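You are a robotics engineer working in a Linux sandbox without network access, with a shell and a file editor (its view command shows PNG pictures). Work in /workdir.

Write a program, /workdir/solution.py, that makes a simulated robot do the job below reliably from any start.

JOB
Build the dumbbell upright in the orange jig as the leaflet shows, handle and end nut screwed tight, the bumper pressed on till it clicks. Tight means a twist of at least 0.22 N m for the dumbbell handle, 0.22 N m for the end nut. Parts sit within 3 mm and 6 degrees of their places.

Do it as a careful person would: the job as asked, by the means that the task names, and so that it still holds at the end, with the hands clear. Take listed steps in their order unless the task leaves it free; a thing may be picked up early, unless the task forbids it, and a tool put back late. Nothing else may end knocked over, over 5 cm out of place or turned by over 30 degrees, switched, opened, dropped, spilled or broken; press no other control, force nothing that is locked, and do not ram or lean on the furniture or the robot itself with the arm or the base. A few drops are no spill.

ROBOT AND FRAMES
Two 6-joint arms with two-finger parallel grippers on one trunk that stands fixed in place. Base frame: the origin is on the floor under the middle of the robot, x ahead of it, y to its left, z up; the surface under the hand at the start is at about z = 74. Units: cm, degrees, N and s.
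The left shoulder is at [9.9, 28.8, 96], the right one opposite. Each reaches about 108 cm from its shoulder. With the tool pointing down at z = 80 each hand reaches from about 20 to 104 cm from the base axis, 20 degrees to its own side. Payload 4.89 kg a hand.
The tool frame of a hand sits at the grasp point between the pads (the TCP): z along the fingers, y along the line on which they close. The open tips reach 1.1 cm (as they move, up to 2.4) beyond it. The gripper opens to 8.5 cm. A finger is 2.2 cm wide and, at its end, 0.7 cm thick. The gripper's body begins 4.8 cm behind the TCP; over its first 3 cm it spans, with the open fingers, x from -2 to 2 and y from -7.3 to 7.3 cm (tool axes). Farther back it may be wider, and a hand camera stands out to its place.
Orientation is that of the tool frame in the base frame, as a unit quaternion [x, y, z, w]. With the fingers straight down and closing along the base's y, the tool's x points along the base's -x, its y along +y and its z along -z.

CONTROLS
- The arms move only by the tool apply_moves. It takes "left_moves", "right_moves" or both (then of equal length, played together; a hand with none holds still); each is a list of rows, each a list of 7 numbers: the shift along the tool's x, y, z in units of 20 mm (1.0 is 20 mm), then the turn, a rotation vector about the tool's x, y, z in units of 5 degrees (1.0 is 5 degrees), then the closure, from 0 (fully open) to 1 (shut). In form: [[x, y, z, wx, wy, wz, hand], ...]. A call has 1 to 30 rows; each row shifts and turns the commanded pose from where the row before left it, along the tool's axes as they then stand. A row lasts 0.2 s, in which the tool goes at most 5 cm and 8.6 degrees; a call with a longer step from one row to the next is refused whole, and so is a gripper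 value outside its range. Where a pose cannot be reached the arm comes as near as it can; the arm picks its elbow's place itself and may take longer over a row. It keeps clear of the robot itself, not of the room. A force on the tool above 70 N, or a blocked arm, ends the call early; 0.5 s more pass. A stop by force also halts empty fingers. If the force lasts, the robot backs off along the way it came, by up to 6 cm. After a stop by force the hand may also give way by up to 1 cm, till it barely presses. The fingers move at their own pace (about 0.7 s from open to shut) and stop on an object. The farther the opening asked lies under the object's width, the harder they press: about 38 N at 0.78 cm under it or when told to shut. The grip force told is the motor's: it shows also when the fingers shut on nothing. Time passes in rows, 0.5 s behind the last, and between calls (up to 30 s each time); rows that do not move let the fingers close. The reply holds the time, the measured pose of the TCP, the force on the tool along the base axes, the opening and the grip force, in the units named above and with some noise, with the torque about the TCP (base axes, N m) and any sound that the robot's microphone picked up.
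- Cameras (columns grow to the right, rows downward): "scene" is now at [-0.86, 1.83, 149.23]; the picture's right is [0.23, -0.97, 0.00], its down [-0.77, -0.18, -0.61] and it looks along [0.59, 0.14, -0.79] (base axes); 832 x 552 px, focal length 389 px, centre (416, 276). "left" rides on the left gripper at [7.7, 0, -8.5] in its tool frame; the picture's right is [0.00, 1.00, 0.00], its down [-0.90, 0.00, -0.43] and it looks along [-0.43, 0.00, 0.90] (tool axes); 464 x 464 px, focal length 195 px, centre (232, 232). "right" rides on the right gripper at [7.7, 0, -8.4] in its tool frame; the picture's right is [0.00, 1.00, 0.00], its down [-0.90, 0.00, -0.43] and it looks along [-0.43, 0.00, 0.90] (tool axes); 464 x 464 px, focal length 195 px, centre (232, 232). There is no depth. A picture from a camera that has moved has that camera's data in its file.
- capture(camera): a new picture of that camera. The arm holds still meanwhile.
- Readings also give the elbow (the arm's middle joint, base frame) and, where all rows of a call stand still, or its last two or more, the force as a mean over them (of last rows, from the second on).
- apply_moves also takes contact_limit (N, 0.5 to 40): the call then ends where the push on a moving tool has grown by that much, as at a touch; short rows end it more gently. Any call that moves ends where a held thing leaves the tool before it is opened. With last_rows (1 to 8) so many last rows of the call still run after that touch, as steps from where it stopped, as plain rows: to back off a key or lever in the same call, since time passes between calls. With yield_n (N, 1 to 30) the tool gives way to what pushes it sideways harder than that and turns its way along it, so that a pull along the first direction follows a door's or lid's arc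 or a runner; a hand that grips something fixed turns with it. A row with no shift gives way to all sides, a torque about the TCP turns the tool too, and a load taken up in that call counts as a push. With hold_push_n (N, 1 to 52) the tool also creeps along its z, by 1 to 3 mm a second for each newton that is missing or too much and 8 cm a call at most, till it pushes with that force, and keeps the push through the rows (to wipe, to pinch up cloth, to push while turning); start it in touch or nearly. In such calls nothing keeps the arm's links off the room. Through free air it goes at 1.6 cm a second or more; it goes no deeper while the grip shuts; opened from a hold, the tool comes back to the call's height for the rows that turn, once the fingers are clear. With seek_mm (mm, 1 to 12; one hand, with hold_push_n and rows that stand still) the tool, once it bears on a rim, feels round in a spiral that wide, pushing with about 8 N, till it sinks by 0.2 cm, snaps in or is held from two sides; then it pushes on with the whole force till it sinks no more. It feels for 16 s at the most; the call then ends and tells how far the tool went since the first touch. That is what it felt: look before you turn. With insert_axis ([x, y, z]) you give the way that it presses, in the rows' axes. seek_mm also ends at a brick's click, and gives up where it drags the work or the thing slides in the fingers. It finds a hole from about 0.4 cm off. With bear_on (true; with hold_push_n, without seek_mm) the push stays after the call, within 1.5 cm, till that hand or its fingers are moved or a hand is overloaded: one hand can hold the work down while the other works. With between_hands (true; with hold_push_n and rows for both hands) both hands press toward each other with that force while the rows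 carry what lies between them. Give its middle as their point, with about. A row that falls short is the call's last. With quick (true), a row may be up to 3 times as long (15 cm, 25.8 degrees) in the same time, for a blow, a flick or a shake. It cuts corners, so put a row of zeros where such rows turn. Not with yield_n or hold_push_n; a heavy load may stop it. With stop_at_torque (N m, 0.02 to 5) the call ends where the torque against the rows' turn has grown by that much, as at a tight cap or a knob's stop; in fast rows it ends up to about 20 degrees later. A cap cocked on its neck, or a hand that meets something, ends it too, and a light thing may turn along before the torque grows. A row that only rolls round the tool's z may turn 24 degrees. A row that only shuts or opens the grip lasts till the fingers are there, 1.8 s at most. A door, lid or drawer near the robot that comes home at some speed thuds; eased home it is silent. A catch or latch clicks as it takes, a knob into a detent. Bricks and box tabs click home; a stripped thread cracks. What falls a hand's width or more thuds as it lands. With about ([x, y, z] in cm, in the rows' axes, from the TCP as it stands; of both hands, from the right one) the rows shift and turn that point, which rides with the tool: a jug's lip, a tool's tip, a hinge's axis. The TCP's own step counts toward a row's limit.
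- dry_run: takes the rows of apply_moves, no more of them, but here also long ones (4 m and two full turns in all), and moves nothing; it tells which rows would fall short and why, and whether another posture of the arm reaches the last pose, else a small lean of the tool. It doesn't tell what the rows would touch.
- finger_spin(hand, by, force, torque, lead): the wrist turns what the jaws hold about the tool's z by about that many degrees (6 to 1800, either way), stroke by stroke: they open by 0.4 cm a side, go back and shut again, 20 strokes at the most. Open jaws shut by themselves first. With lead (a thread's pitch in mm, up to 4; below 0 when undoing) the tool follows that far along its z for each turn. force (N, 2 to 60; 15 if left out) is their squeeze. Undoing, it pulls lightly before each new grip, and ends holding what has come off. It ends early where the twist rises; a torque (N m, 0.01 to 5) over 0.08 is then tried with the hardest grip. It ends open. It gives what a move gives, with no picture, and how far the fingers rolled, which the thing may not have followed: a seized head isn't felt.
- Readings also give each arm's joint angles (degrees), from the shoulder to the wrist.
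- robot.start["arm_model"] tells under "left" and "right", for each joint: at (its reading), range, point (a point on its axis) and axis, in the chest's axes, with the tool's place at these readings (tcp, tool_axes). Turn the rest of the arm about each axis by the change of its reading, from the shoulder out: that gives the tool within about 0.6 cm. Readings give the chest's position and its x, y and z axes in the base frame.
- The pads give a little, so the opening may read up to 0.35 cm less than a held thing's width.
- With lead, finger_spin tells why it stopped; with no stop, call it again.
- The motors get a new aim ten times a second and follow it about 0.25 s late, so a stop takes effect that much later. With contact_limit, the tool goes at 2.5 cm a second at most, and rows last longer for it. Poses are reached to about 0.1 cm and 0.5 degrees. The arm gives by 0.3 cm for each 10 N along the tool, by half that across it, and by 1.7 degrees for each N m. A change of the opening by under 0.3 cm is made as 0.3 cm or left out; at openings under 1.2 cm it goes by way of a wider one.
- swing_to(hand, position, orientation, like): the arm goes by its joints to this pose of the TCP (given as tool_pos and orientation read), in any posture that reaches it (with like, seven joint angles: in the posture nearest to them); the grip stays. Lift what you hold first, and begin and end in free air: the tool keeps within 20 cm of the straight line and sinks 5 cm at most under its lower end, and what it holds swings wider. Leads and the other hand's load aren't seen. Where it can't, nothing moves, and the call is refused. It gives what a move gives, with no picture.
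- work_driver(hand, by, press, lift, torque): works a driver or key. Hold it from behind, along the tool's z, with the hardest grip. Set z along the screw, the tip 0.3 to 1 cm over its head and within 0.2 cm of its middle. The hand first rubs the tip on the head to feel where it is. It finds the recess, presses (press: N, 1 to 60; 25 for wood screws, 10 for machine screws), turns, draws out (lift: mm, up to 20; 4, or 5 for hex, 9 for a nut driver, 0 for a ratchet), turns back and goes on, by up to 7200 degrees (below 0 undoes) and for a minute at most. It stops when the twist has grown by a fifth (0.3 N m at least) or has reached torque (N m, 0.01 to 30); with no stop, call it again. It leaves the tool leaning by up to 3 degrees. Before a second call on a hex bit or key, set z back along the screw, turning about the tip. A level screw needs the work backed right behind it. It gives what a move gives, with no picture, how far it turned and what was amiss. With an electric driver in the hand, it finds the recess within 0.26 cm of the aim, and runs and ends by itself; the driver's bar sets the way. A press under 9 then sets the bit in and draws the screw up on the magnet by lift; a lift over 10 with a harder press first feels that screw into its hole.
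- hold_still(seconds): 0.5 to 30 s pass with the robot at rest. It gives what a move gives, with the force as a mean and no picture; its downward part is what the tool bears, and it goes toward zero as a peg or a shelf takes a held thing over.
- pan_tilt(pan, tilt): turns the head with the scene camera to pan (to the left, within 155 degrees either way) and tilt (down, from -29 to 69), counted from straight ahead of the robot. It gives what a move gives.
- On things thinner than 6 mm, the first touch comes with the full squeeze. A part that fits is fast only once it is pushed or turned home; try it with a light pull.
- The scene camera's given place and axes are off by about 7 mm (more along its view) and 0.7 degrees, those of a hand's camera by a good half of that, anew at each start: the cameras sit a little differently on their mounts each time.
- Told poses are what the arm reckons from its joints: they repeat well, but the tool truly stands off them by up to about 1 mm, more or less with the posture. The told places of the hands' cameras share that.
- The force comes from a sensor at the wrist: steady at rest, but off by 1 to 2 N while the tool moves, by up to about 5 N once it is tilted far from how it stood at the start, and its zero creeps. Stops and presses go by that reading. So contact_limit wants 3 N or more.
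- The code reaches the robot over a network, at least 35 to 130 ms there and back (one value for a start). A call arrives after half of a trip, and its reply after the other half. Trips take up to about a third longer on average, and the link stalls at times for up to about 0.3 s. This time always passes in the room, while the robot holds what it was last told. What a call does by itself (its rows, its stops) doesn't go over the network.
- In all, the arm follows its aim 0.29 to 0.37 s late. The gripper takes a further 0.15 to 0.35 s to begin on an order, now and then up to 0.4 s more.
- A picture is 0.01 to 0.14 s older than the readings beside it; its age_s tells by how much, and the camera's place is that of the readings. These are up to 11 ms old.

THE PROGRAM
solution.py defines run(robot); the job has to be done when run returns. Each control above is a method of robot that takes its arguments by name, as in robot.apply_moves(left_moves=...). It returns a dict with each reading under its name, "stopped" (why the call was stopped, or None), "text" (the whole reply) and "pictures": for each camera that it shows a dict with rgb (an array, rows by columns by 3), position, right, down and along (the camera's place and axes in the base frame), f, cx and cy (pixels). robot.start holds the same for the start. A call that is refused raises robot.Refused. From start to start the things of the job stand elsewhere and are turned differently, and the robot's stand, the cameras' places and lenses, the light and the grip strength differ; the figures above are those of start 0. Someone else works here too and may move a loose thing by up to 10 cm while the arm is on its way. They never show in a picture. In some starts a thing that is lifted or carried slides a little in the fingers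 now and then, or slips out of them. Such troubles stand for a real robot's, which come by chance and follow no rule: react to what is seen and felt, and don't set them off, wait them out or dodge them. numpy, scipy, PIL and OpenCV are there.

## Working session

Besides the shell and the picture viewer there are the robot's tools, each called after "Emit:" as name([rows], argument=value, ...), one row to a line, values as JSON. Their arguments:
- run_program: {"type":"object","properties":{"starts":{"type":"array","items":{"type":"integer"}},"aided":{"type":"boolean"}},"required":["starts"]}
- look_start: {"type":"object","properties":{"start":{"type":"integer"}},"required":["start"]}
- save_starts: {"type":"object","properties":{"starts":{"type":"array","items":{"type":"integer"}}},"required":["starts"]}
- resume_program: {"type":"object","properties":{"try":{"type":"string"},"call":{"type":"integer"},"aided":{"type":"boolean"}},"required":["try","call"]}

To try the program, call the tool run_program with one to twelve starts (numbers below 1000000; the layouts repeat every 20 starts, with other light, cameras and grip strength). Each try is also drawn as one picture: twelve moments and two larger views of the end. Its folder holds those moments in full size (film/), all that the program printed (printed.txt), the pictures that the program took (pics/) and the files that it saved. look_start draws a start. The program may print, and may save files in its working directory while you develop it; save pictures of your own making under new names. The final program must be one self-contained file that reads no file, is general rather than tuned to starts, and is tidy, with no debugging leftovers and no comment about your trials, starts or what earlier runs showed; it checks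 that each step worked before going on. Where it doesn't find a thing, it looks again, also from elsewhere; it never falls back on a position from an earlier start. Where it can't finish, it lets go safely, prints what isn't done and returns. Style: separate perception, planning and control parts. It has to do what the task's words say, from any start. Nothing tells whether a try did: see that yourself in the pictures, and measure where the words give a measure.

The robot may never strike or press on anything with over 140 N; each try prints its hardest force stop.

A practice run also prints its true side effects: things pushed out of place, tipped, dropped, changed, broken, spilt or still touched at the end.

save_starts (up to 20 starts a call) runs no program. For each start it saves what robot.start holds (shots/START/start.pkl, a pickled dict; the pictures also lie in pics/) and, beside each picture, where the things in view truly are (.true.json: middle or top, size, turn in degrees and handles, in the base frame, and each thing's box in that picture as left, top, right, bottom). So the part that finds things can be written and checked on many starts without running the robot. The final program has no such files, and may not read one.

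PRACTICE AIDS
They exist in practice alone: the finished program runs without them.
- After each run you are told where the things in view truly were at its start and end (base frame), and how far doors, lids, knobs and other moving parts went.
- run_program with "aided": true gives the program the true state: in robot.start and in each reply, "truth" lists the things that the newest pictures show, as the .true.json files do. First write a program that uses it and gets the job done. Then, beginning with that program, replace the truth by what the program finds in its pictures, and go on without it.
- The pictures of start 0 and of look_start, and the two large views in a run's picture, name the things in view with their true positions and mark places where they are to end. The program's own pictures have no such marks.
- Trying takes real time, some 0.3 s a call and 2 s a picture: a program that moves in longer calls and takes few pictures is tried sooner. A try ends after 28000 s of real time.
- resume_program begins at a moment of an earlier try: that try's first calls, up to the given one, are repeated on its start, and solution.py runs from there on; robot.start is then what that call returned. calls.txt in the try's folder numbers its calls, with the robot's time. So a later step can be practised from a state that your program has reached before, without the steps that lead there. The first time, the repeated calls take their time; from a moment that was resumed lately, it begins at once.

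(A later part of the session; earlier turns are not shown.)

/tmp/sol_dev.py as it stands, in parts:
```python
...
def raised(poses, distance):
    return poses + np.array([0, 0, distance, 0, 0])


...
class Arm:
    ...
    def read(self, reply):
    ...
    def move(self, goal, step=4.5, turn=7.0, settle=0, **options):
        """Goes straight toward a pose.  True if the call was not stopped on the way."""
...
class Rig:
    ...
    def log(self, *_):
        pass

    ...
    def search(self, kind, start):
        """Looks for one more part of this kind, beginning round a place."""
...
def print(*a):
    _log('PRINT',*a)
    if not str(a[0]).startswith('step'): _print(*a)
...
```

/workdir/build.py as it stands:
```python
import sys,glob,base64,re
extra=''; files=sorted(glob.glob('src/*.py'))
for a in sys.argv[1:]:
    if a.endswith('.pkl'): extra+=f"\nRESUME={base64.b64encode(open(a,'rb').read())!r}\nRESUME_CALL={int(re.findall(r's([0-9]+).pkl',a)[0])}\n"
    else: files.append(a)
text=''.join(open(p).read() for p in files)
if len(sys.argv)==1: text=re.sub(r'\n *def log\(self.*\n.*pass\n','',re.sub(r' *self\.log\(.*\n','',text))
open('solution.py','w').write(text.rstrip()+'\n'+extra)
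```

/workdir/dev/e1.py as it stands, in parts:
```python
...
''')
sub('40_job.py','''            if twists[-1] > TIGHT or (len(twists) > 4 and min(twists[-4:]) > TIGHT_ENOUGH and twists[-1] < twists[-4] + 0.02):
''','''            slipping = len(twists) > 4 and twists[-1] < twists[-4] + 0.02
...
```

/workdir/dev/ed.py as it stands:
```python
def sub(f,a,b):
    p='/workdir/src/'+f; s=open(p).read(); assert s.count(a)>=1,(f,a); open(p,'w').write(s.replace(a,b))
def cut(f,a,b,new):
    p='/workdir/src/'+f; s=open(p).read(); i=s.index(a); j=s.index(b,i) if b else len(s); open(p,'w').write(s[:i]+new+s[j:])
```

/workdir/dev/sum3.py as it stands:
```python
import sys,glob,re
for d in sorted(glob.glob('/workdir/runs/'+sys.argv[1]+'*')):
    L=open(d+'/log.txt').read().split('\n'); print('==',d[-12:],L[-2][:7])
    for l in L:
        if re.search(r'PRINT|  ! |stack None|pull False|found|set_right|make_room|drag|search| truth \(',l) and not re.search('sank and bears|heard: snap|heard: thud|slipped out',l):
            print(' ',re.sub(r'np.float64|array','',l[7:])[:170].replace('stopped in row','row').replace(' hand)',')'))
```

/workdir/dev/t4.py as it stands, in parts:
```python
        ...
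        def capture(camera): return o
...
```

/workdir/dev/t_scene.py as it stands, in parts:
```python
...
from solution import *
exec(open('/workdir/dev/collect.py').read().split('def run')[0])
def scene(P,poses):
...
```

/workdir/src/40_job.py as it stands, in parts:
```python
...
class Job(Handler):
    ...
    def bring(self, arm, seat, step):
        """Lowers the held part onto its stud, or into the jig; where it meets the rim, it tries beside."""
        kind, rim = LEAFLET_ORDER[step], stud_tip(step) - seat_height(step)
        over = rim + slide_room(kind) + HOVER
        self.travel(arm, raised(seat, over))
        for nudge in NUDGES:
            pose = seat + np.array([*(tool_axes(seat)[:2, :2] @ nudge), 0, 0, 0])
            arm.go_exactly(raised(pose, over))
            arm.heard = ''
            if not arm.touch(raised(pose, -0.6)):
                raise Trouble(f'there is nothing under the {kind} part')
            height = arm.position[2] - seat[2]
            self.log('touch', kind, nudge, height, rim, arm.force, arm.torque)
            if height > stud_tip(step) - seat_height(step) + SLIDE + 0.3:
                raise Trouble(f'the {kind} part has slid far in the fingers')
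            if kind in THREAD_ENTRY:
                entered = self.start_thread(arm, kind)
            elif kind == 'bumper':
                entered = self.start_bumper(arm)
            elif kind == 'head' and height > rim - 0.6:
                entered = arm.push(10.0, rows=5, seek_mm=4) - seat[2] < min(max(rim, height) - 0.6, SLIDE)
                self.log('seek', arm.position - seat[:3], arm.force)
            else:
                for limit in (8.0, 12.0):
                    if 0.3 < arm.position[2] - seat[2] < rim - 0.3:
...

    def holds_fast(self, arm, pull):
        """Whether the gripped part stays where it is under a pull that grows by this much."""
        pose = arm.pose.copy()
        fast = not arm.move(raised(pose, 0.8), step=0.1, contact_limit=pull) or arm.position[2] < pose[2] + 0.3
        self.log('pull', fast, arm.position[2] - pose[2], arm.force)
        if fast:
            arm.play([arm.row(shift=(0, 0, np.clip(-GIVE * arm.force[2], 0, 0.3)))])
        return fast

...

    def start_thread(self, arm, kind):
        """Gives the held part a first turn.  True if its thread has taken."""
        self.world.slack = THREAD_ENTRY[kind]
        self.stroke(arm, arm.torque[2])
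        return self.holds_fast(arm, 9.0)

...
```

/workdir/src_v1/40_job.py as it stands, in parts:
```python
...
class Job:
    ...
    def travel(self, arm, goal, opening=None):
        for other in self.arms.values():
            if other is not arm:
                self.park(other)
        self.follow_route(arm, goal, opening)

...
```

```bash
cd /workdir; grep -B8 -A26 -m1 "pull False" runs/036_start2121/log.txt | grep -v view | cut -c1-160; echo; python - <<'EOF'
import glob,re,numpy as np
for kind in ('handle','nut'):
    rows=[]
    for f in sorted(glob.glob('runs/03[2356]*/log.txt')):
        k=None
        for l in open(f):
            m=re.search(r'touch (\w+) ',l)
            if m: k=m.group(1)
            m=re.search(r'stroke \S+ \S+ \S+ (\S+) \[(.*?)\]',l)
            if m: fz=float(m.group(2).split()[2])
            m=re.search(r'pull (\w+) (\S+) \[(.*?)\]',l)
            if m and k==kind: rows.append((m.group(1)[0],float(m.group(2)),fz,float(m.group(3).split()[2])))
    print(kind,sorted(rows,key=lambda r:r[3]-r[2]))
EOF
```

```text
 252.3 c140 stack [ 0.07 -0.03]
 252.3 c140 take handle [75.89 -6.56] right [75.89 -6.56 88.4  87.05  0.  ] 5.40 13.79
 265.0 c146   took [75.97 -6.62] 0.68 [76.03 -6.58 88.38 86.98  0.  ] 13.83 1.16
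 277.9 c153 touch handle (0, 0) 0.56 1.18 [-0.1  0.1 -3. ] [-0.06 -0.05  0.02]
 282.7 c154 stroke 139.74 False 0.46 95.93 [-0.3  0.3 -0.1] 0.02 1.16
 287.9 c155 stroke 150.42 False 0.39 95.86 [-0.2  0.6 -0.1] 0.03 1.16
 290.3 c156 pull False 0.48 [ -0.1   0.  -11. ]
 305.1 c162 touch handle (0.15, 0) 1.89 1.18 [-1.6  0.6 -2.6] [-0.07 -0.07  0.  ]
 310.0 c163 stroke 139.79 False 0.46 97.26 [-1.   0.6 -0.2] 0.04 1.16
 315.2 c164 stroke 150.28 False 0.39 97.18 [-0.6  1.4 -0.2] 0.01 1.16
 317.6 c165 pull False 0.45 [ -0.3   0.7 -10.8]
 332.6 c171 touch handle (-0.15, 0) 2.53 1.89 [ 0.7  0.1 -3.1] [-0.02 -0.12 -0.02]
 339.2 c172 stroke 140.14 False 0.46 97.91 [ 0.   0.5 -0.3] 0.06 1.16
 344.5 c173 stroke 150.12 False 0.39 97.84 [ 0.5  0.7 -0.3] 0.06 1.16
 346.9 c174 pull True 0.38 [ 0.4  0.7 -3.7]
 350.4 c176 advance 5
 350.4 c176 fasten 5
 369.9 c181 stroke 150.22 False 0.32 94.34 [1.4 1.1 4.2] 0.02 3.88
 375.1 c182 stroke 149.44 False 0.24 94.24 [-0.6 -1.8  2.9] 0.02 3.88
 392.2 c190 stroke 149.88 False 0.17 94.40 [-0.6  0.2  3.7] 0.01 3.88
 397.4 c191 stroke 150.02 False 0.10 94.34 [-0.4 -0.3  3.7] 0.04 3.88
 413.8 c198 stroke 149.78 False 0.02 94.29 [-0.3  0.   4.3] 0.03 3.88
 416.2 c199 stroke 47.45 True 0.00 94.26 [-0.2  0.6  0.2] -0.10 3.88
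 419.0 c201 twists [0.13 0.48]
 422.2 c203 advance 6
 429.3 c206 stack [-0.02 -0.02]
 429.3 c206 take red [43.47 21.82] left [43.47 21.82 76.06 -9.96  0.  ] 7.60 5.86
 440.3 c212   took [43.44 21.89] 0.99 [43.4  21.84 76.08 -9.86  0.  ] 5.86 5.84
 450.2 c216 touch red (0, 0) 0.01 5.80 [-0.3 -0.4 -1.5] [ 0.05 -0.03  0.02]
 451.6 c217 advance 6
 451.6 c217 fasten 6

handle [('F', 0.48, -0.1, -11.0), ('F', 0.45, -0.2, -10.8), ('T', 0.01, 0.2, -6.9), ('T', 0.0, -0.2, -6.8), ('T', 0.01, -0.1, -6.4), ('T', 0.0, 0.3, -5.7), ('T', 0.01, -0.3, -6.2), ('T', 0.01, -0.7, -6.4), ('T', 0.01, 0.0, -5.7), ('T', 0.0, 0.8, -4.7), ('T', -0.02, 0.2, -5.3), ('T', 0.0, 0.7, -4.7), ('T', 0.0, 0.4, -4.9), ('T', 0.01, 0.5, -4.8), ('T', 0.0, -0.1, -5.3), ('T', 0.0, 0.4, -4.8), ('T', 0.0, -0.5, -5.7), ('T', 0.0, 0.1, -5.0), ('T', -0.02, 1.0, -4.1), ('T', 0.0, -0.5, -5.5), ('T', 0.0, 0.0, -5.0), ('T', 0.01, -0.6, -5.4), ('T', 0.0, -0.5, -5.3), ('T', 0.01, -0.4, -5.2), ('T', 0.0, -0.2, -4.9), ('T', 0.0, -0.3, -5.0), ('T', 0.0, -0.8, -5.4), ('T', 0.0, -0.5, -4.9), ('T', 0.0, -1.1, -5.1), ('T', 0.13, 0.4, -3.1), ('T', 0.38, -0.3, -3.7), ('T', 0.0, -2.5, -5.5), ('T', 0.0, -2.2, -4.9), ('T', 0.0, -3.1, -5.2), ('T', 0.04, -2.5, -4.6)]
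nut [('T', 0.0, 1.2, -7.3), ('T', 0.01, 2.1, -6.0), ('T', 0.01, 1.9, -6.1), ('T', 0.0, 2.7, -4.8), ('T', 0.0, 2.9, -4.5), ('T', 0.0, 2.3, -5.0), ('T', 0.01, 2.5, -4.8), ('T', 0.0, 3.2, -4.1), ('T', 0.0, 2.7, -4.6), ('T', 0.01, 2.7, -4.5), ('T', 0.0, 1.5, -5.7), ('T', 0.0, 2.4, -4.8), ('T', 0.01, 2.7, -4.4), ('T', 0.0, 2.6, -4.5), ('T', 0.01, 2.3, -4.8), ('T', 0.0, 1.9, -5.1), ('T', 0.01, 2.7, -4.3), ('T', 0.0, 2.7, -4.3), ('T', 0.0, 2.1, -4.9), ('T', 0.01, 2.1, -4.9), ('T', 0.0, 2.5, -4.4), ('T', 0.0, 1.8, -5.0), ('T', 0.0, 3.3, -3.5), ('T', 0.0, 2.0, -4.7), ('T', 0.0, 2.8, -3.8), ('T', 0.0, 1.7, -4.7), ('T', 0.01, 1.1, -5.0), ('T', 0.0, 0.2, -5.3), ('T', 0.0, 0.6, -4.4), ('T', 0.0, 0.5, -4.5), ('T', 0.0, 0.0, -4.6), ('T', 0.01, 0.5, -4.1), ('T', 0.0, -0.6, -5.1), ('T', 0.01, 0.8, -3.7), ('T', 0.0, 1.2, -3.2)]
```

```bash
cd /workdir; sed -n 150,177p runs/036_start2121/calls.txt | tr '\n' ';'; ls runs/036_start2121/film; cat > solution.py <<'EOF'
def run(robot):
    r = robot.hold_still(seconds=0.5)
    print({k: v for k, v in r.items() if k.startswith('right_') and 'joint' not in k})
    robot.capture(camera='scene')
EOF
```

```text
150 271.7 s apply_moves;151 272.9 s apply_moves;152 274.1 s apply_moves;153 277.9 s apply_moves;154 282.7 s apply_moves;155 287.9 s apply_moves;156 290.3 s apply_moves;157 291.3 s apply_moves;158 298.1 s apply_moves;159 301.5 s apply_moves;160 302.7 s apply_moves;161 303.9 s apply_moves;162 305.1 s apply_moves;163 310.0 s apply_moves;164 315.2 s apply_moves;165 317.6 s apply_moves;166 318.6 s apply_moves;167 325.4 s apply_moves;168 328.8 s apply_moves;169 330.0 s apply_moves;170 331.2 s apply_moves;171 332.6 s apply_moves;172 339.2 s apply_moves;173 344.5 s apply_moves;174 346.9 s apply_moves;175 347.9 s apply_moves;176 350.4 s apply_moves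;177 357.2 s apply_moves;00_0s.png
01_35s.png
02_63s.png
03_98s.png
04_142s.png
05_200s.png
06_252s.png
07_350s.png
08_485s.png
09_641s.png
10_711s.png
11_794s.png
```

Emit:
resume_program(try="036_start2121", call=171)

```text
start 2121: the program ran to its end; ended at 334 s after 2 calls; force stops 0; side effects: db handle is still touched; picture: runs/037_start2121/film.png
truly, at the start (base frame, cm): studded head middle [64.9, 22.5, 77.8], turned 130.0 degrees; green weight disc middle [55.2, 13.1, 74.5], turned 78.0 degrees; yellow weight disc middle [53.7, 25.8, 74.5], turned 62.0 degrees; blue weight disc middle [50.7, -24.0, 74.6], turned 30.0 degrees; red weight disc middle [55.3, 45.1, 74.7], turned 105.0 degrees; red weight disc middle [43.5, 21.9, 74.7], turned -2.0 degrees; blue weight disc middle [48.9, -4.2, 74.6], turned -178.0 degrees; yellow weight disc middle [64.7, 33.0, 74.5], turned 66.0 degrees; green weight disc middle [67.2, -24.5, 74.5], turned 3.0 degrees; dumbbell handle middle [70.6, 15.0, 75.9], turned -119.0 degrees; end nut middle [53.7, 5.3, 75.2], turned -66.0 degrees; end bumper middle [63.8, -1.6, 74.6], turned 116.0 degrees; leaflet middle [90.9, 34.9, 87.3], turned -90.0 degrees
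truly, at the end (base frame, cm): studded head middle [62.8, 13.8, 78.4], turned 154.0 degrees; green weight disc middle [62.8, 13.8, 76.9], turned 81.0 degrees; yellow weight disc middle [53.7, 25.8, 74.5], turned 62.0 degrees; blue weight disc middle [62.9, 13.8, 79.1], turned 64.0 degrees; red weight disc middle [62.8, 13.8, 80.4], turned 72.0 degrees; red weight disc middle [43.5, 21.9, 74.7], turned -2.0 degrees; blue weight disc middle [48.9, -4.2, 74.6], turned -178.0 degrees; yellow weight disc middle [62.9, 13.8, 78.0], turned 47.0 degrees; dumbbell handle middle [62.8, 13.8, 90.3], turned -85.0 degrees; end nut middle [53.7, 5.3, 75.2], turned -66.0 degrees; end bumper middle [63.8, -1.6, 74.6], turned 116.0 degrees; leaflet middle [90.9, 34.9, 87.3], turned -90.0 degrees
{'right_tool_pos': [62.72, 13.82, 97.96], 'right_orientation': [0.999, -0.044, 0.0, 0.001], 'right_force': [0.7, 0.5, -3.4], 'right_mean force': [0.57, 0.39, -3.34], 'right_ft_torque': [-0.06, -0.11, -0.01], 'right_opening': 1.16, 'right_finger_force': 23.0, 'right_elbow': [29.8, -24.6, 126.6]}
```

```bash
cd /workdir; python build.py
```

```text
(no output)
```

```bash
cd /workdir; cat > /tmp/e2.py <<'EOF'
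import sys; sys.path.insert(0,'/workdir/dev')
from ed import *
sub('40_job.py','''        self.travel(arm, raised(seat, over))
        for nudge''','''        self.travel(arm, raised(seat, over))
        hanging = arm.force[2]
        for nudge''')
sub('40_job.py','self.start_thread(arm, kind)','self.start_thread(arm, kind, hanging)')
cut('40_job.py','    def holds_fast(',"        if fast:",'''    def holds_fast(self, arm, hanging):
        """Whether the gripped part resists a light pull.  `hanging` is the upward force while it hangs free."""
        pose = arm.pose.copy()
        stopped = not arm.move(raised(pose, 0.8), step=0.1, contact_limit=9.0)
        fast = stopped or arm.position[2] < pose[2] + 0.3 or arm.force[2] < hanging - 3.5
        self.log('pull', fast, arm.position[2] - pose[2], arm.force, hanging)
''')
sub('40_job.py','def start_thread(self, arm, kind):','def start_thread(self, arm, kind, hanging):')
sub('40_job.py','self.holds_fast(arm, 9.0)','self.holds_fast(arm, hanging)')
EOF
python /tmp/e2.py; grep -n "holds_fast\|start_thread\|hanging" src/*.py; python build.py dev/debug.py; python -c "import ast;ast.parse(open('solution.py').read())"
```

```text
src/40_job.py:57:        hanging = arm.force[2]
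src/40_job.py:69:                entered = self.start_thread(arm, kind, hanging)
src/40_job.py:88:    def holds_fast(self, arm, hanging):
src/40_job.py:89:        """Whether the gripped part resists a light pull.  `hanging` is the upward force while it hangs free."""
src/40_job.py:92:        fast = stopped or arm.position[2] < pose[2] + 0.3 or arm.force[2] < hanging - 3.5
src/40_job.py:93:        self.log('pull', fast, arm.position[2] - pose[2], arm.force, hanging)
src/40_job.py:114:    def start_thread(self, arm, kind, hanging):
src/40_job.py:118:        return self.holds_fast(arm, hanging)
```

Emit:
run_program(starts=[2121,2132,2133,2134,2135,2136,2137,2138,2139])

```text
start 2121: the program ran to its end; ended at 737 s after 355 calls; force stops 0; side effects: none; picture: runs/038_start2121/film.png
truly, at the start (base frame, cm): studded head middle [64.9, 22.5, 77.8], turned 130.0 degrees; green weight disc middle [55.2, 13.1, 74.5], turned 78.0 degrees; yellow weight disc middle [53.7, 25.8, 74.5], turned 62.0 degrees; blue weight disc middle [50.7, -24.0, 74.6], turned 30.0 degrees; red weight disc middle [55.3, 45.1, 74.7], turned 105.0 degrees; red weight disc middle [43.5, 21.9, 74.7], turned -2.0 degrees; blue weight disc middle [48.9, -4.2, 74.6], turned -178.0 degrees; yellow weight disc middle [64.7, 33.0, 74.5], turned 66.0 degrees; green weight disc middle [67.2, -24.5, 74.5], turned 3.0 degrees; dumbbell handle middle [70.6, 15.0, 75.9], turned -119.0 degrees; end nut middle [53.7, 5.3, 75.2], turned -66.0 degrees; end bumper middle [63.8, -1.6, 74.6], turned 116.0 degrees; leaflet middle [90.9, 34.9, 87.3], turned -90.0 degrees
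truly, at the end (base frame, cm): studded head middle [62.8, 13.8, 78.4], turned 146.0 degrees; green weight disc middle [62.7, 13.8, 76.9], turned 75.0 degrees; yellow weight disc middle [62.8, 13.8, 95.8], turned 49.0 degrees; blue weight disc middle [62.9, 13.8, 79.1], turned 56.0 degrees; red weight disc middle [62.9, 13.8, 80.4], turned 65.0 degrees; red weight disc middle [62.8, 13.8, 93.4], turned -78.0 degrees; blue weight disc middle [62.8, 13.8, 94.7], turned -159.0 degrees; yellow weight disc middle [62.8, 13.8, 77.9], turned 39.0 degrees; green weight disc middle [62.8, 13.8, 96.9], turned -28.0 degrees; dumbbell handle middle [62.8, 13.8, 89.8], turned -161.0 degrees; end nut middle [62.8, 13.8, 98.6], turned 11.0 degrees; end bumper middle [62.8, 13.8, 99.8], turned 67.0 degrees
the dumbbell is built

start 2132: the program ran to its end; ended at 1184 s after 645 calls; force stops 4, the hardest at 121 N; side effects: none; picture: runs/038_start2132/film.png
truly, at the start (base frame, cm): studded head middle [52.4, 25.7, 77.8], turned -105.0 degrees; green weight disc middle [56.4, -2.1, 74.5], turned -140.0 degrees; yellow weight disc middle [55.6, 36.4, 74.5], turned 76.0 degrees; blue weight disc middle [46.4, -6.4, 74.6], turned -6.0 degrees; red weight disc middle [39.1, 43.5, 74.7], turned 117.0 degrees; red weight disc middle [68.0, 49.4, 74.7], turned 155.0 degrees; blue weight disc middle [66.5, 4.2, 74.6], turned 80.0 degrees; yellow weight disc middle [65.0, 31.3, 74.5], turned 124.0 degrees; green weight disc middle [43.3, 23.6, 74.5], turned -118.0 degrees; dumbbell handle middle [60.4, -23.0, 75.9], turned -100.0 degrees; end nut middle [73.1, -6.0, 75.2], turned 142.0 degrees; end bumper middle [34.5, 22.6, 74.6], turned 145.0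 degrees; leaflet middle [87.2, 38.8, 87.3], turned -89.0 degrees
truly, at the end (base frame, cm): studded head middle [56.5, 10.6, 76.8], turned -121.0 degrees; green weight disc middle [57.9, 9.9, 76.9], turned -121.0 degrees; yellow weight disc middle [57.0, 10.4, 76.9], turned 59.0 degrees; blue weight disc middle [56.0, 11.0, 76.9], turned -121.0 degrees; red weight disc middle [43.7, 18.4, 76.9], turned 59.0 degrees; red weight disc middle [54.9, 11.7, 76.9], turned 59.0 degrees; blue weight disc middle [42.6, 19.1, 76.7], turned -121.0 degrees; yellow weight disc middle [41.7, 19.7, 76.7], turned -122.0 degrees; green weight disc middle [40.8, 20.2, 76.7], turned -121.0 degrees; dumbbell handle middle [46.8, 16.5, 76.8], turned -121.0 degrees; end nut middle [39.3, 21.1, 76.8], turned 58.0 degrees; end bumper middle [43.6, 33.5, 74.6], turned 153.0 degrees
stopped: Trouble('step 12 could not be done')
not done: bumper

start 2133: the program ran to its end; ended at 752 s after 386 calls; force stops 0; side effects: none; picture: runs/038_start2133/film.png
truly, at the start (base frame, cm): studded head middle [61.4, 2.3, 77.8], turned 61.0 degrees; green weight disc middle [63.8, -7.7, 74.5], turned -117.0 degrees; yellow weight disc middle [51.4, 8.8, 74.5], turned 43.0 degrees; blue weight disc middle [78.0, -12.0, 74.6], turned -138.0 degrees; red weight disc middle [73.7, 20.0, 74.7], turned -91.0 degrees; red weight disc middle [53.0, 32.3, 74.7], turned -137.0 degrees; blue weight disc middle [55.9, -9.3, 74.6], turned 77.0 degrees; yellow weight disc middle [64.1, 36.5, 74.5], turned -172.0 degrees; green weight disc middle [61.0, -25.3, 74.5], turned 71.0 degrees; dumbbell handle middle [81.1, 8.8, 75.9], turned -19.0 degrees; end nut middle [86.9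, 1.6, 75.2], turned 9.0 degrees; end bumper middle [46.1, -1.1, 74.6], turned -46.0 degrees; leaflet middle [89.2, 36.2, 87.3], turned -89.0 degrees
truly, at the end (base frame, cm): green weight disc middle [62.8, 13.8, 96.9], turned -161.0 degrees; yellow weight disc middle [62.8, 13.7, 95.8], turned 51.0 degrees; blue weight disc middle [62.9, 13.8, 79.1], turned -119.0 degrees; red weight disc middle [62.9, 13.8, 93.4], turned -98.0 degrees; red weight disc middle [62.9, 13.8, 80.4], turned -162.0 degrees; blue weight disc middle [62.8, 13.7, 94.7], turned 98.0 degrees; yellow weight disc middle [62.8, 13.8, 77.9], turned 164.0 degrees; green weight disc middle [62.8, 13.8, 76.9], turned 99.0 degrees; dumbbell handle middle [62.8, 13.8, 89.8], turned -126.0 degrees; end nut middle [62.8, 13.8, 98.6], turned 71.0 degrees; end bumper middle [62.8, 13.8, 99.8], turned -25.0 degrees
the dumbbell is built

start 2134: the program ran to its end; ended at 764 s after 371 calls; force stops 0; side effects: none; picture: runs/038_start2134/film.png
truly, at the start (base frame, cm): studded head middle [52.0, -5.7, 77.8], turned -16.0 degrees; green weight disc middle [65.5, -5.6, 74.5], turned -103.0 degrees; yellow weight disc middle [60.8, 26.0, 74.5], turned -158.0 degrees; blue weight disc middle [50.0, 3.0, 74.6], turned -82.0 degrees; red weight disc middle [63.3, 43.9, 74.7], turned -94.0 degrees; red weight disc middle [66.4, 15.3, 74.7], turned 1.0 degrees; blue weight disc middle [38.5, -16.5, 74.6], turned -89.0 degrees; yellow weight disc middle [39.8, 36.5, 74.5], turned -23.0 degrees; green weight disc middle [40.5, -6.7, 74.5], turned -20.0 degrees; dumbbell handle middle [79.8, -15.7, 75.9], turned -141.0 degrees; end nut middle [51.8, 20.9, 75.2], turned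 91.0 degrees; end bumper middle [73.1, -2.6, 74.6], turned -29.0 degrees; leaflet middle [85.9, 23.0, 87.3], turned -91.0 degrees
truly, at the end (base frame, cm): studded head middle [57.8, 3.8, 78.4], turned -33.0 degrees; green weight disc middle [57.8, 3.7, 96.9], turned -86.0 degrees; yellow weight disc middle [57.8, 3.7, 95.8], turned 179.0 degrees; blue weight disc middle [57.8, 3.9, 79.1], turned -88.0 degrees; red weight disc middle [57.8, 3.8, 80.4], turned -136.0 degrees; red weight disc middle [57.8, 3.8, 93.4], turned -12.0 degrees; blue weight disc middle [57.8, 3.8, 94.7], turned -66.0 degrees; yellow weight disc middle [57.8, 3.9, 77.9], turned -53.0 degrees; green weight disc middle [57.8, 3.8, 76.9], turned -5.0 degrees; dumbbell handle middle [57.8, 3.8, 89.8], turned -148.0 degrees; end nut middle [57.8, 3.8, 98.6], turned 131.0 degrees; end bumper middle [57.8, 3.8, 99.8], turned -14.0 degrees
the dumbbell is built

start 2135: the program ran to its end; ended at 718 s after 356 calls; force stops 0; side effects: none; picture: runs/038_start2135/film.png
truly, at the start (base frame, cm): studded head middle [67.2, 18.9, 77.8], turned 95.0 degrees; green weight disc middle [72.7, 6.3, 74.5], turned -126.0 degrees; yellow weight disc middle [65.9, 59.4, 74.5], turned 46.0 degrees; blue weight disc middle [62.7, 4.9, 74.6], turned -49.0 degrees; red weight disc middle [50.1, 36.8, 74.7], turned -26.0 degrees; red weight disc middle [62.0, 34.8, 74.7], turned 155.0 degrees; blue weight disc middle [64.6, -15.5, 74.6], turned 137.0 degrees; yellow weight disc middle [44.2, 60.5, 74.5], turned -128.0 degrees; green weight disc middle [75.3, -14.1, 74.5], turned 49.0 degrees; dumbbell handle middle [48.9, -3.7, 75.9], turned 33.0 degrees; end nut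 middle [51.9, 10.0, 75.2], turned -166.0 degrees; end bumper middle [48.6, 22.0, 74.6], turned 27.0 degrees; leaflet middle [83.3, 36.3, 87.3], turned -89.0 degrees
truly, at the end (base frame, cm): green weight disc middle [57.8, 18.8, 96.9], turned -174.0 degrees; yellow weight disc middle [57.8, 18.8, 95.8], turned 5.0 degrees; blue weight disc middle [57.8, 18.8, 94.7], turned -101.0 degrees; red weight disc middle [57.8, 18.8, 80.4], turned -50.0 degrees; red weight disc middle [57.8, 18.8, 93.4], turned 136.0 degrees; blue weight disc middle [57.9, 18.8, 79.1], turned 158.0 degrees; yellow weight disc middle [57.8, 18.9, 77.9], turned 175.0 degrees; green weight disc middle [57.8, 18.9, 76.9], turned 71.0 degrees; dumbbell handle middle [57.8, 18.8, 89.8], turned -70.0 degrees; end nut middle [57.8, 18.8, 98.6], turned -93.0 degrees; end bumper middle [57.8, 18.8, 99.8], turned 25.0 degrees
the dumbbell is built

start 2136: the program ran to its end; ended at 685 s after 355 calls; force stops 0; side effects: none; picture: runs/038_start2136/film.png
truly, at the start (base frame, cm): studded head middle [75.2, 18.7, 77.8], turned -167.0 degrees; green weight disc middle [79.8, -3.5, 74.5], turned 163.0 degrees; yellow weight disc middle [65.2, 46.5, 74.5], turned 20.0 degrees; blue weight disc middle [52.4, -14.9, 74.6], turned -24.0 degrees; red weight disc middle [58.1, 27.7, 74.7], turned 152.0 degrees; red weight disc middle [69.3, 36.5, 74.7], turned 174.0 degrees; blue weight disc middle [49.6, 6.2, 74.6], turned -179.0 degrees; yellow weight disc middle [44.3, 50.5, 74.5], turned 124.0 degrees; green weight disc middle [53.6, -4.2, 74.5], turned -36.0 degrees; dumbbell handle middle [73.0, 7.0, 75.9], turned -11.0 degrees; end nut middle [77.4, -19.6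, 75.2], turned -24.0 degrees; end bumper middle [68.6, 28.4, 74.6], turned -119.0 degrees; leaflet middle [89.7, 33.2, 87.3], turned -89.0 degrees
truly, at the end (base frame, cm): studded head middle [62.8, 13.8, 78.4], turned -151.0 degrees; green weight disc middle [62.9, 13.9, 76.9], turned 180.0 degrees; yellow weight disc middle [65.2, 46.5, 74.5], turned 20.0 degrees; blue weight disc middle [62.9, 13.8, 79.1], turned -4.0 degrees; red weight disc middle [58.1, 27.7, 74.7], turned 152.0 degrees; red weight disc middle [62.9, 13.8, 80.4], turned 152.0 degrees; blue weight disc middle [49.6, 6.2, 74.6], turned -179.0 degrees; yellow weight disc middle [62.8, 13.9, 77.9], turned 78.0 degrees; green weight disc middle [53.6, -4.2, 74.5], turned -36.0 degrees; dumbbell handle middle [58.8, 3.2, 82.7], turned -119.0 degrees; end nut middle [77.4, -19.6, 75.2], turned -24.0 degrees; end bumper middle [68.6, 28.4, 74.6], turned -119.0 degrees
stopped: Trouble('step 6 could not be done')
not done: handle, red, blue, yellow, green, nut, bumper

start 2137: the program ran to its end; ended at 717 s after 358 calls; force stops 0; side effects: none; picture: runs/038_start2137/film.png
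truly, at the start (base frame, cm): studded head middle [63.2, 27.1, 77.8], turned 27.0 degrees; green weight disc middle [65.2, -23.6, 74.5], turned -9.0 degrees; yellow weight disc middle [55.2, 0.5, 74.5], turned -84.0 degrees; blue weight disc middle [85.6, -8.4, 74.6], turned 26.0 degrees; red weight disc middle [63.6, -15.0, 74.7], turned 82.0 degrees; red weight disc middle [71.5, 20.4, 74.7], turned -109.0 degrees; blue weight disc middle [47.1, -11.6, 74.6], turned -143.0 degrees; yellow weight disc middle [54.7, 11.7, 74.5], turned -87.0 degrees; green weight disc middle [84.8, -30.7, 74.5], turned -100.0 degrees; dumbbell handle middle [72.1, -45.2, 75.9], turned -64.0 degrees; end nut middle [92.9, -18.7, 75.2], turned 0.0 degrees; end bumper middle [74.5, 6.8, 74.6], turned 139.0 degrees; leaflet middle [94.4, 24.1, 87.3], turned -89.0 degrees
truly, at the end (base frame, cm): green weight disc middle [67.8, -1.2, 96.9], turned 8.0 degrees; yellow weight disc middle [67.9, -1.2, 95.8], turned -82.0 degrees; blue weight disc middle [67.8, -1.2, 94.7], turned 34.0 degrees; red weight disc middle [67.8, -1.2, 93.4], turned 91.0 degrees; red weight disc middle [67.8, -1.1, 80.4], turned -130.0 degrees; blue weight disc middle [67.9, -1.2, 79.1], turned -146.0 degrees; yellow weight disc middle [67.8, -1.2, 77.9], turned -97.0 degrees; dumbbell handle middle [67.8, -1.2, 89.8], turned -111.0 degrees; end nut middle [67.8, -1.2, 98.6], turned 61.0 degrees; end bumper middle [67.8, -1.2, 99.8], turned 121.0 degrees
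the dumbbell is built

start 2138: the program ran to its end; ended at 765 s after 374 calls; force stops 0; side effects: none; picture: runs/038_start2138/film.png
truly, at the start (base frame, cm): studded head middle [57.7, 6.1, 77.8], turned 116.0 degrees; green weight disc middle [54.9, -6.0, 74.5], turned -124.0 degrees; yellow weight disc middle [55.1, 18.4, 74.5], turned -25.0 degrees; blue weight disc middle [80.4, -19.1, 74.6], turned 113.0 degrees; red weight disc middle [77.8, 2.8, 74.7], turned 138.0 degrees; red weight disc middle [75.3, 23.2, 74.7], turned -158.0 degrees; blue weight disc middle [74.5, -10.7, 74.6], turned 97.0 degrees; yellow weight disc middle [63.8, 32.3, 74.5], turned -128.0 degrees; green weight disc middle [63.4, -20.1, 74.5], turned -148.0 degrees; dumbbell handle middle [66.7, -30.0, 75.9], turned 108.0 degrees; end nut middle [77.0, -34.1, 75.2], turned 106.0 degrees; end bumper middle [46.9, -33.7, 74.6], turned 128.0 degrees; leaflet middle [96.7, 11.7, 87.3], turned -88.0 degrees
truly, at the end (base frame, cm): yellow weight disc middle [67.8, -1.1, 95.8], turned -38.0 degrees; blue weight disc middle [67.8, -1.2, 79.1], turned 122.0 degrees; red weight disc middle [67.8, -1.2, 80.4], turned 130.0 degrees; red weight disc middle [67.8, -1.2, 93.4], turned -170.0 degrees; blue weight disc middle [67.8, -1.2, 94.7], turned 117.0 degrees; yellow weight disc middle [67.8, -1.2, 77.9], turned -158.0 degrees; green weight disc middle [67.8, -1.1, 96.9], turned -128.0 degrees; dumbbell handle middle [67.8, -1.2, 89.8], turned -129.0 degrees; end nut middle [67.8, -1.2, 98.6], turned -178.0 degrees; end bumper middle [67.8, -1.2, 99.8], turned 156.0 degrees
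the dumbbell is built

start 2139: the program ran to its end; ended at 834 s after 426 calls; force stops 0; side effects: none; picture: runs/038_start2139/film.png
truly, at the start (base frame, cm): studded head middle [57.7, -11.8, 77.8], turned 163.0 degrees; green weight disc middle [83.5, -2.1, 74.5], turned 129.0 degrees; yellow weight disc middle [69.9, 36.2, 74.5], turned -145.0 degrees; blue weight disc middle [43.7, 6.0, 74.6], turned -13.0 degrees; red weight disc middle [53.0, 41.0, 74.7], turned -119.0 degrees; red weight disc middle [62.8, 45.5, 74.7], turned -108.0 degrees; blue weight disc middle [65.3, -2.0, 74.6], turned -108.0 degrees; yellow weight disc middle [40.5, 32.7, 74.5], turned -76.0 degrees; green weight disc middle [57.7, -30.3, 74.5], turned -95.0 degrees; dumbbell handle middle [66.7, 21.7, 75.9], turned 117.0 degrees; end nut middle [48.2, 27.1, 75.2], turned 97.0 degrees; end bumper middle [41.4, 19.0, 74.6], turned -169.0 degrees; leaflet middle [86.6, 33.1, 87.3], turned -90.0 degrees
truly, at the end (base frame, cm): studded head middle [57.8, 8.8, 78.4], turned -154.0 degrees; green weight disc middle [57.7, 8.8, 96.9], turned 143.0 degrees; yellow weight disc middle [57.8, 8.9, 77.9], turned -176.0 degrees; blue weight disc middle [57.8, 8.8, 79.1], turned -8.0 degrees; red weight disc middle [57.8, 8.9, 80.4], turned -158.0 degrees; red weight disc middle [57.8, 8.8, 93.4], turned -145.0 degrees; blue weight disc middle [57.8, 8.8, 94.7], turned -98.0 degrees; yellow weight disc middle [57.8, 8.8, 95.8], turned -104.0 degrees; green weight disc middle [57.8, 8.9, 76.9], turned -63.0 degrees; dumbbell handle middle [57.8, 8.8, 89.8], turned -122.0 degrees; end nut middle [57.8, 8.8, 98.6], turned 135.0 degrees; end bumper middle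 [57.8, 8.8, 99.8], turned 180.0 degrees
the dumbbell is built
```

```bash
cd /workdir; python dev/sum3.py 038 | grep -v "set_right handle\|is built" | cut -c1-160; grep -h " pull " runs/038*/log.txt; grep -h twists runs/038*/log.txt | sed 's/.*twists//' | tr '\n' ' '
```

```text
== 38_start2121  736.5 
  c112 PRINT step 6: the handle part is not as it was seen
  c123 found
  c123 search handle [62.77 13.74]
== 38_start2132 1183.8 
  c159   ! left row 3 (left): the held thing left the tool [] [53.46  7.55 97.54] 0.00
  c170 found ('handle', ([53.95,  3.76]), 3, 0, 0.0, (35.2))
  c271 found ('yellow', ([53.12, 35.45]), -82, 0, 0.0, (36.5))
  c283   ! left row 4 (left): the held thing left the tool [] [53.48 28.55 91.03] 2.99
  c294 found ('yellow', ([49.07, 29.84]), 71, 0, 0.0, (35.9))
  c415 PRINT step 12: there is nothing under the bumper part
  c418   ! left row 7 (left): the force on the tool passed its limit at 96 N (the readings are from after the stop) [] [47.29 21.25 89.56] 2.99
  c418 PRINT step 12: the left arm was stopped: row 7 (left): the force on the tool passed its limit at 96 N (the readings are from after the stop); the com
  c419   ! left row 4 (left): the force on the tool passed its limit at 70 N (the readings are from after the stop) [] [42.77 22.33 87.71] 2.99
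  c419 PRINT step 12: the left arm was stopped: row 4 (left): the force on the tool passed its limit at 70 N (the readings are from after the stop); the com
  c420   ! left row 4 (left): the force on the tool passed its limit at 121 N (the readings are from after the stop) [] [37.13 23.49 83.22] 2.99
  c420 PRINT step 12: the left arm was stopped: row 4 (left): the force on the tool passed its limit at 121 N (the readings are from after the stop); the co
  c422   ! left row 3 (left): the force on the tool passed its limit at 90 N (the readings are from after the stop) [] [35.36 23.86 81.79] 2.99
  c422 PRINT step 12: the left arm was stopped: row 3 (left): the force on the tool passed its limit at 90 N (the readings are from after the stop); the com
  c437 stack None
  c450 PRINT step 12: there is nothing under the bumper part
  c461 stack None
  c472 PRINT step 12: there is nothing under the bumper part
  c483 stack None
  c495 PRINT step 12: there is nothing under the bumper part
  c506 stack None
  c518 PRINT step 12: there is nothing under the bumper part
  c529 stack None
  c542 PRINT step 12: there is nothing under the bumper part
  c553 stack None
  c567 PRINT step 12: there is nothing under the bumper part
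  c578 stack None
  c589 PRINT step 12: there is nothing under the bumper part
  c600 stack None
  c612 PRINT step 12: there is nothing under the bumper part
  c623 stack None
  c637 PRINT step 12: there is nothing under the bumper part
  c637 PRINT stopped: Trouble('step 12 could not be done')
  c645 PRINT not done: bumper
== 38_start2133  752.4 
  c79   ! left row 4 (left): the held thing left the tool [] [60.47 24.86 81.  ] 3.53
  c91 found ('yellow', ([62.67, 32.01]), -73, 0, 0.0, (35.8))
  c145   ! left row 6 (left): the held thing left the tool [] [72.95 -3.69 81.32] 2.96
  c157 found ('nut', ([76.25, -1.97]), 47, 0, 0.0, (19.8))
== 38_start2134  763.7 
  c135   ! left row 3 (left): the held thing left the tool [] [ 80.94 -15.26  81.59] 0.00
  c147 found ('handle', ([ 82.04, -15.21]), -155, 90, 0.0, (34.1))
== 38_start2135  718.4 
== 38_start2136  685.1 
  c169 found ('handle', ([58.8 ,  3.24]), 114, 0, 0.0, (32.5))
  c173 PRINT step 6: the handle part is not as it was seen
  c184 found ('handle', ([58.82,  3.24]), -174, 0, 0.0, (32.1))
  c188 PRINT step 6: the handle part is not as it was seen
  c199 found ('handle', ([58.8 ,  3.23]), 165, 0, 0.0, (31.1))
  c203 PRINT step 6: the handle part is not as it was seen
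  c214 found ('handle', ([58.79,  3.24]), 174, 0, 0.0, (31.3))
  c218 PRINT step 6: the handle part is not as it was seen
  c229 found ('handle', ([58.81,  3.23]), -84, 0, 0.0, (32.6))
  c233 PRINT step 6: the handle part is not as it was seen
  c244 found ('handle', ([58.82,  3.25]), -105, 0, 0.0, (31.4))
  c248 PRINT step 6: the handle part is not as it was seen
  c259 found ('handle', ([58.79,  3.25]), -100, 0, 0.0, (33.1))
  c263 PRINT step 6: the handle part is not as it was seen
  c274 found ('handle', ([58.81,  3.24]), 17, 0, 0.0, (31.2))
  c278 PRINT step 6: the handle part is not as it was seen
  c289 found ('handle', ([58.82,  3.24]), 70, 0, 0.0, (31.9))
  c293 PRINT step 6: the handle part is not as it was seen
  c304 found ('handle', ([58.81,  3.24]), 34, 0, 0.0, (31.7))
  c308 PRINT step 6: the handle part is not as it was seen
  c319 found ('handle', ([58.82,  3.24]), -105, 0, 0.0, (32.0))
  c323 PRINT step 6: the handle part is not as it was seen
  c334 found ('handle', ([58.81,  3.23]), 129, 0, 0.0, (31.1))
  c338 PRINT step 6: the handle part is not as it was seen
  c349 found ('handle', ([58.84,  3.25]), -137, 0, 0.0, (32.2))
  c353 PRINT step 6: the handle part is not as it was seen
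  c353 PRINT stopped: Trouble('step 6 could not be done')
  c355 PRINT not done: handle, red, blue, yellow, green, nut, bumper
== 38_start2137  716.9 
== 38_start2138  764.9 
  c57 PRINT step 2: there is no room to grip the green part
  c193   ! left row 6 (left): the held thing left the tool [] [62.57  8.22 80.87] 0.00
  c206 found ('red', ([66.62, 13.04]), -111, 0, 0.0, (40.4))
== 38_start2139  833.8 
  c50   ! right row 6 (right): the held thing left the tool [] [57.8   5.57 86.4 ] 0.00
  c61 found
  c70 found ('head', ([64.53, -6.85]), -24, 104, 0.0, (19.2))
  c70 set_right head [64.53 -6.85]
  c88 found ('head', ([ 57.01, -13.94]), 77, 0, 0.0, (21.9))
  c152   ! left row 5 (left): the held thing left the tool [] [60.93 31.19 82.86] 2.76
  c164 found ('red', ([60.63, 38.52]), 51, 0, 0.0, (39.4))
  c299   ! right row 3 (right): the held thing left the tool [] [83.35 -2.   81.12] 3.64
  c311 found ('green', ([83.26, -1.8 ]), 76, 0, 0.0, (31.1))
 290.1 c153 pull True 0.06 [-0.2  0.7 -5.2] -4.10
 523.5 c264 pull True 0.00 [-0.3 -1.2 -6.1] -2.20
 325.5 c185 pull True 0.03 [ 0.  -0.3 -3.8] -3.90
 624.9 c343 pull True 0.00 [-0.7  0.7 -5.3] -2.00
 363.4 c198 pull True 0.00 [-0.4  0.8 -4.4] -3.90
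 573.0 c305 pull True 0.01 [-1.3  1.  -4.1] -1.70
 352.8 c181 pull True 0.00 [ 0.   1.3 -5.9] -4.40
 579.7 c292 pull True 0.01 [ 0.1 -0.8 -4.6] -2.70
 286.2 c154 pull True 0.08 [ 0.7 -0.9 -3.2] -4.90
 528.0 c273 pull True 0.00 [-0.1  0.5 -5.1] -2.10
 290.5 c158 pull True 0.01 [-0.1 -1.  -7. ] -4.80
 517.6 c271 pull True 0.00 [ 1.1 -1.  -5.3] -2.50
 285.0 c155 pull True 0.00 [ 0.3  1.  -5.1] -3.60
 573.6 c291 pull True 0.00 [-0.6  1.6 -3.9] -1.00
 393.2 c212 pull True 0.00 [ 0.8  0.  -5.9] -4.30
 650.0 c345 pull True 0.00 [ 0.9  0.4 -4.8] -2.60
 [0.11 0.4  0.43]  [0.2  0.48]  [0.12 0.42 0.46]  [0.21 0.48]  [0.17 0.42 0.51]  [0.19 0.52]  [0.14 0.48]  [0.16 0.48]  [0.34 0.38 0.44]  [0.3  0.4  0.44]  [0.13 0.44]  [0.33 0.39 0.45]  [0.1  0.54]  [0.39 0.43]  [0.11 0.51]  [0.18 0.48] 
```

```bash
cd /workdir; grep -n "touch nut" runs/038_start2132/log.txt; awk '/touch nut/{p=1} p' runs/038_start2132/log.txt | head -60 | cut -c1-230; sed -n 398,424p runs/038_start2132/calls.txt | tr '\n' ';'; ls runs/038_start2132/film
```

```text
205: 612.9 c340 touch nut (0, 0) 1.01 1.08 [-0.3  0.4 -2. ] [-0.01 -0.11  0.03]
 612.9 c340 touch nut (0, 0) 1.01 1.08 [-0.3  0.4 -2. ] [-0.01 -0.11  0.03]
 617.8 c341 stroke 139.67 False 0.98 100.89 [-0.9  2.1  0.3] 0.01 4.00
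 622.9 c342 stroke 150.78 False 0.91 100.79 [0.  1.2 2.5] 0.02 4.00
 624.9 c343 pull True 0.00 [-0.7  0.7 -5.3] -2.00
 627.4 c345 advance 10
 627.4 c345 fasten 10
 640.1 c350 stroke 149.60 False 0.84 100.59 [-1.7  1.5  4.3] 0.05 4.00
 645.2 c351 stroke 150.08 False 0.76 100.52 [-0.4  1.7  4.5] 0.03 4.00
 660.8 c358 stroke 149.67 False 0.69 100.54 [-1.5  0.7  3.5] 0.03 4.00
 665.9 c359 stroke 150.24 False 0.62 100.50 [-0.3  2.1  3.3] 0.03 4.00
 683.5 c367 stroke 149.91 False 0.54 100.56 [0.1 1.8 4. ] 0.03 4.00
 688.6 c368 stroke 149.92 False 0.47 100.47 [0.  0.2 4.3] 0.03 4.00
 706.9 c376 stroke 149.96 False 0.40 100.36 [1.6 2.2 4.9] 0.03 4.00
 712.0 c377 stroke 150.46 False 0.33 100.27 [-0.4 -0.1  3.3] 0.04 4.00
 726.3 c383 stroke 149.80 False 0.25 100.30 [0.4 1.  2.6] 0.03 4.00
 731.4 c384 stroke 149.79 False 0.18 100.22 [-0.1  0.8  5. ] 0.02 4.00
 746.1 c390 stroke 150.30 False 0.11 99.92 [-0.8  0.2  4. ] 0.05 4.00
 751.1 c391 stroke 149.99 False 0.03 99.81 [-0.6  1.3  4.8] 0.04 4.00
 766.0 c398 stroke 75.13 True 0.00 99.87 [0.1 0.2 0.6] -0.20 4.00
 768.7 c400 twists [0.21 0.48]
 771.0 c402 advance 11
 778.0 c405   view 65
 778.0 c405 stack [-0.02  0.  ]
 778.0 c405 take bumper [34.5 22.6] left [ 34.5   22.6   76.49 -11.36   0.  ] 5.00 6.29
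 780.8 c407   view 66
 788.8 c411   took [34.46 22.63] 0.98 [ 34.51  22.62  76.45 -11.33   0.  ] 6.29 2.99
 796.1 c415 PRINT step 12: there is nothing under the bumper part
 798.2 c416 set_down left
 802.0 c418   ! left stopped in row 7 (left hand): the force on the tool passed its limit at 96 N (the readings are from after the stop) [] [47.29 21.25 89.56] 2.99
 802.0 c418 PRINT step 12: the left arm was stopped: stopped in row 7 (left hand): the force on the tool passed its limit at 96 N (the readings are from after the stop); the commanded pose is now the measured one
 802.0 c418 set_down left
 803.3 c419   ! left stopped in row 4 (left hand): the force on the tool passed its limit at 70 N (the readings are from after the stop) [] [42.77 22.33 87.71] 2.99
 803.3 c419 PRINT step 12: the left arm was stopped: stopped in row 4 (left hand): the force on the tool passed its limit at 70 N (the readings are from after the stop); the commanded pose is now the measured one
 803.3 c419 set_down left
 804.8 c420   ! left stopped in row 4 (left hand): the force on the tool passed its limit at 121 N (the readings are from after the stop) [] [37.13 23.49 83.22] 2.99
 804.8 c420 PRINT step 12: the left arm was stopped: stopped in row 4 (left hand): the force on the tool passed its limit at 121 N (the readings are from after the stop); the commanded pose is now the measured one
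 804.8 c420 set_down left
 807.1 c422   ! left stopped in row 3 (left hand): the force on the tool passed its limit at 90 N (the readings are from after the stop) [] [35.36 23.86 81.79] 2.99
 807.1 c422 PRINT step 12: the left arm was stopped: stopped in row 3 (left hand): the force on the tool passed its limit at 90 N (the readings are from after the stop); the commanded pose is now the measured one
 807.1 c422 set_down left
 822.8 c433   put [43.44 33.53]
 822.8 c433 survey
 825.3 c435   view 67
 825.3 c435   parts bum[43.4 33.5]
 825.3 c435 advance 11
 828.3 c437   view 68
 828.3 c437 stack None
 828.3 c437 take bumper [43.44 33.53] left [43.44 33.53 76.49  7.69  0.  ] 5.00 6.29
 832.5 c440   view 69
 840.7 c444   took [43.59 33.54] 1.00 [43.65 33.54 76.45  7.67  0.  ] 6.29 2.95
 850.2 c450 PRINT step 12: there is nothing under the bumper part
 852.3 c451 set_down left
 863.8 c457   put [43.44 33.53]
 863.8 c457 survey
 866.3 c459   view 70
 866.3 c459   parts bum[43.4 33.5]
 866.3 c459 advance 11
 869.3 c461   view 71
 869.3 c461 stack None
 869.3 c461 take bumper [43.44 33.53] left [43.44 33.53 76.49  7.69  0.  ] 5.00 6.29
398 766.0 s apply_moves;399 767.3 s apply_moves;400 768.7 s apply_moves;401 770.0 s apply_moves;402 771.0 s apply_moves;403 775.2 s apply_moves;404 778.0 s apply_moves;405 778.1 s capture;406 780.8 s apply_moves;407 780.8 s capture;408 782.2 s apply_moves;409 785.0 s apply_moves;410 787.5 s apply_moves;411 788.8 s apply_moves;412 790.3 s apply_moves;413 792.4 s apply_moves;414 794.1 s apply_moves;415 796.1 s apply_moves;416 798.2 s apply_moves;417 799.8 s apply_moves;418 802.0 s apply_moves;419 803.3 s apply_moves;420 804.8 s apply_moves;421 805.7 s apply_moves;422 807.1 s apply_moves;423 808.2 s apply_moves;424 809.5 s apply_moves;00_0s.png
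01_45s.png
02_86s.png
03_138s.png
04_214s.png
05_324s.png
06_456s.png
07_605s.png
08_751s.png
09_905s.png
10_1024s.png
11_1184s.png
```

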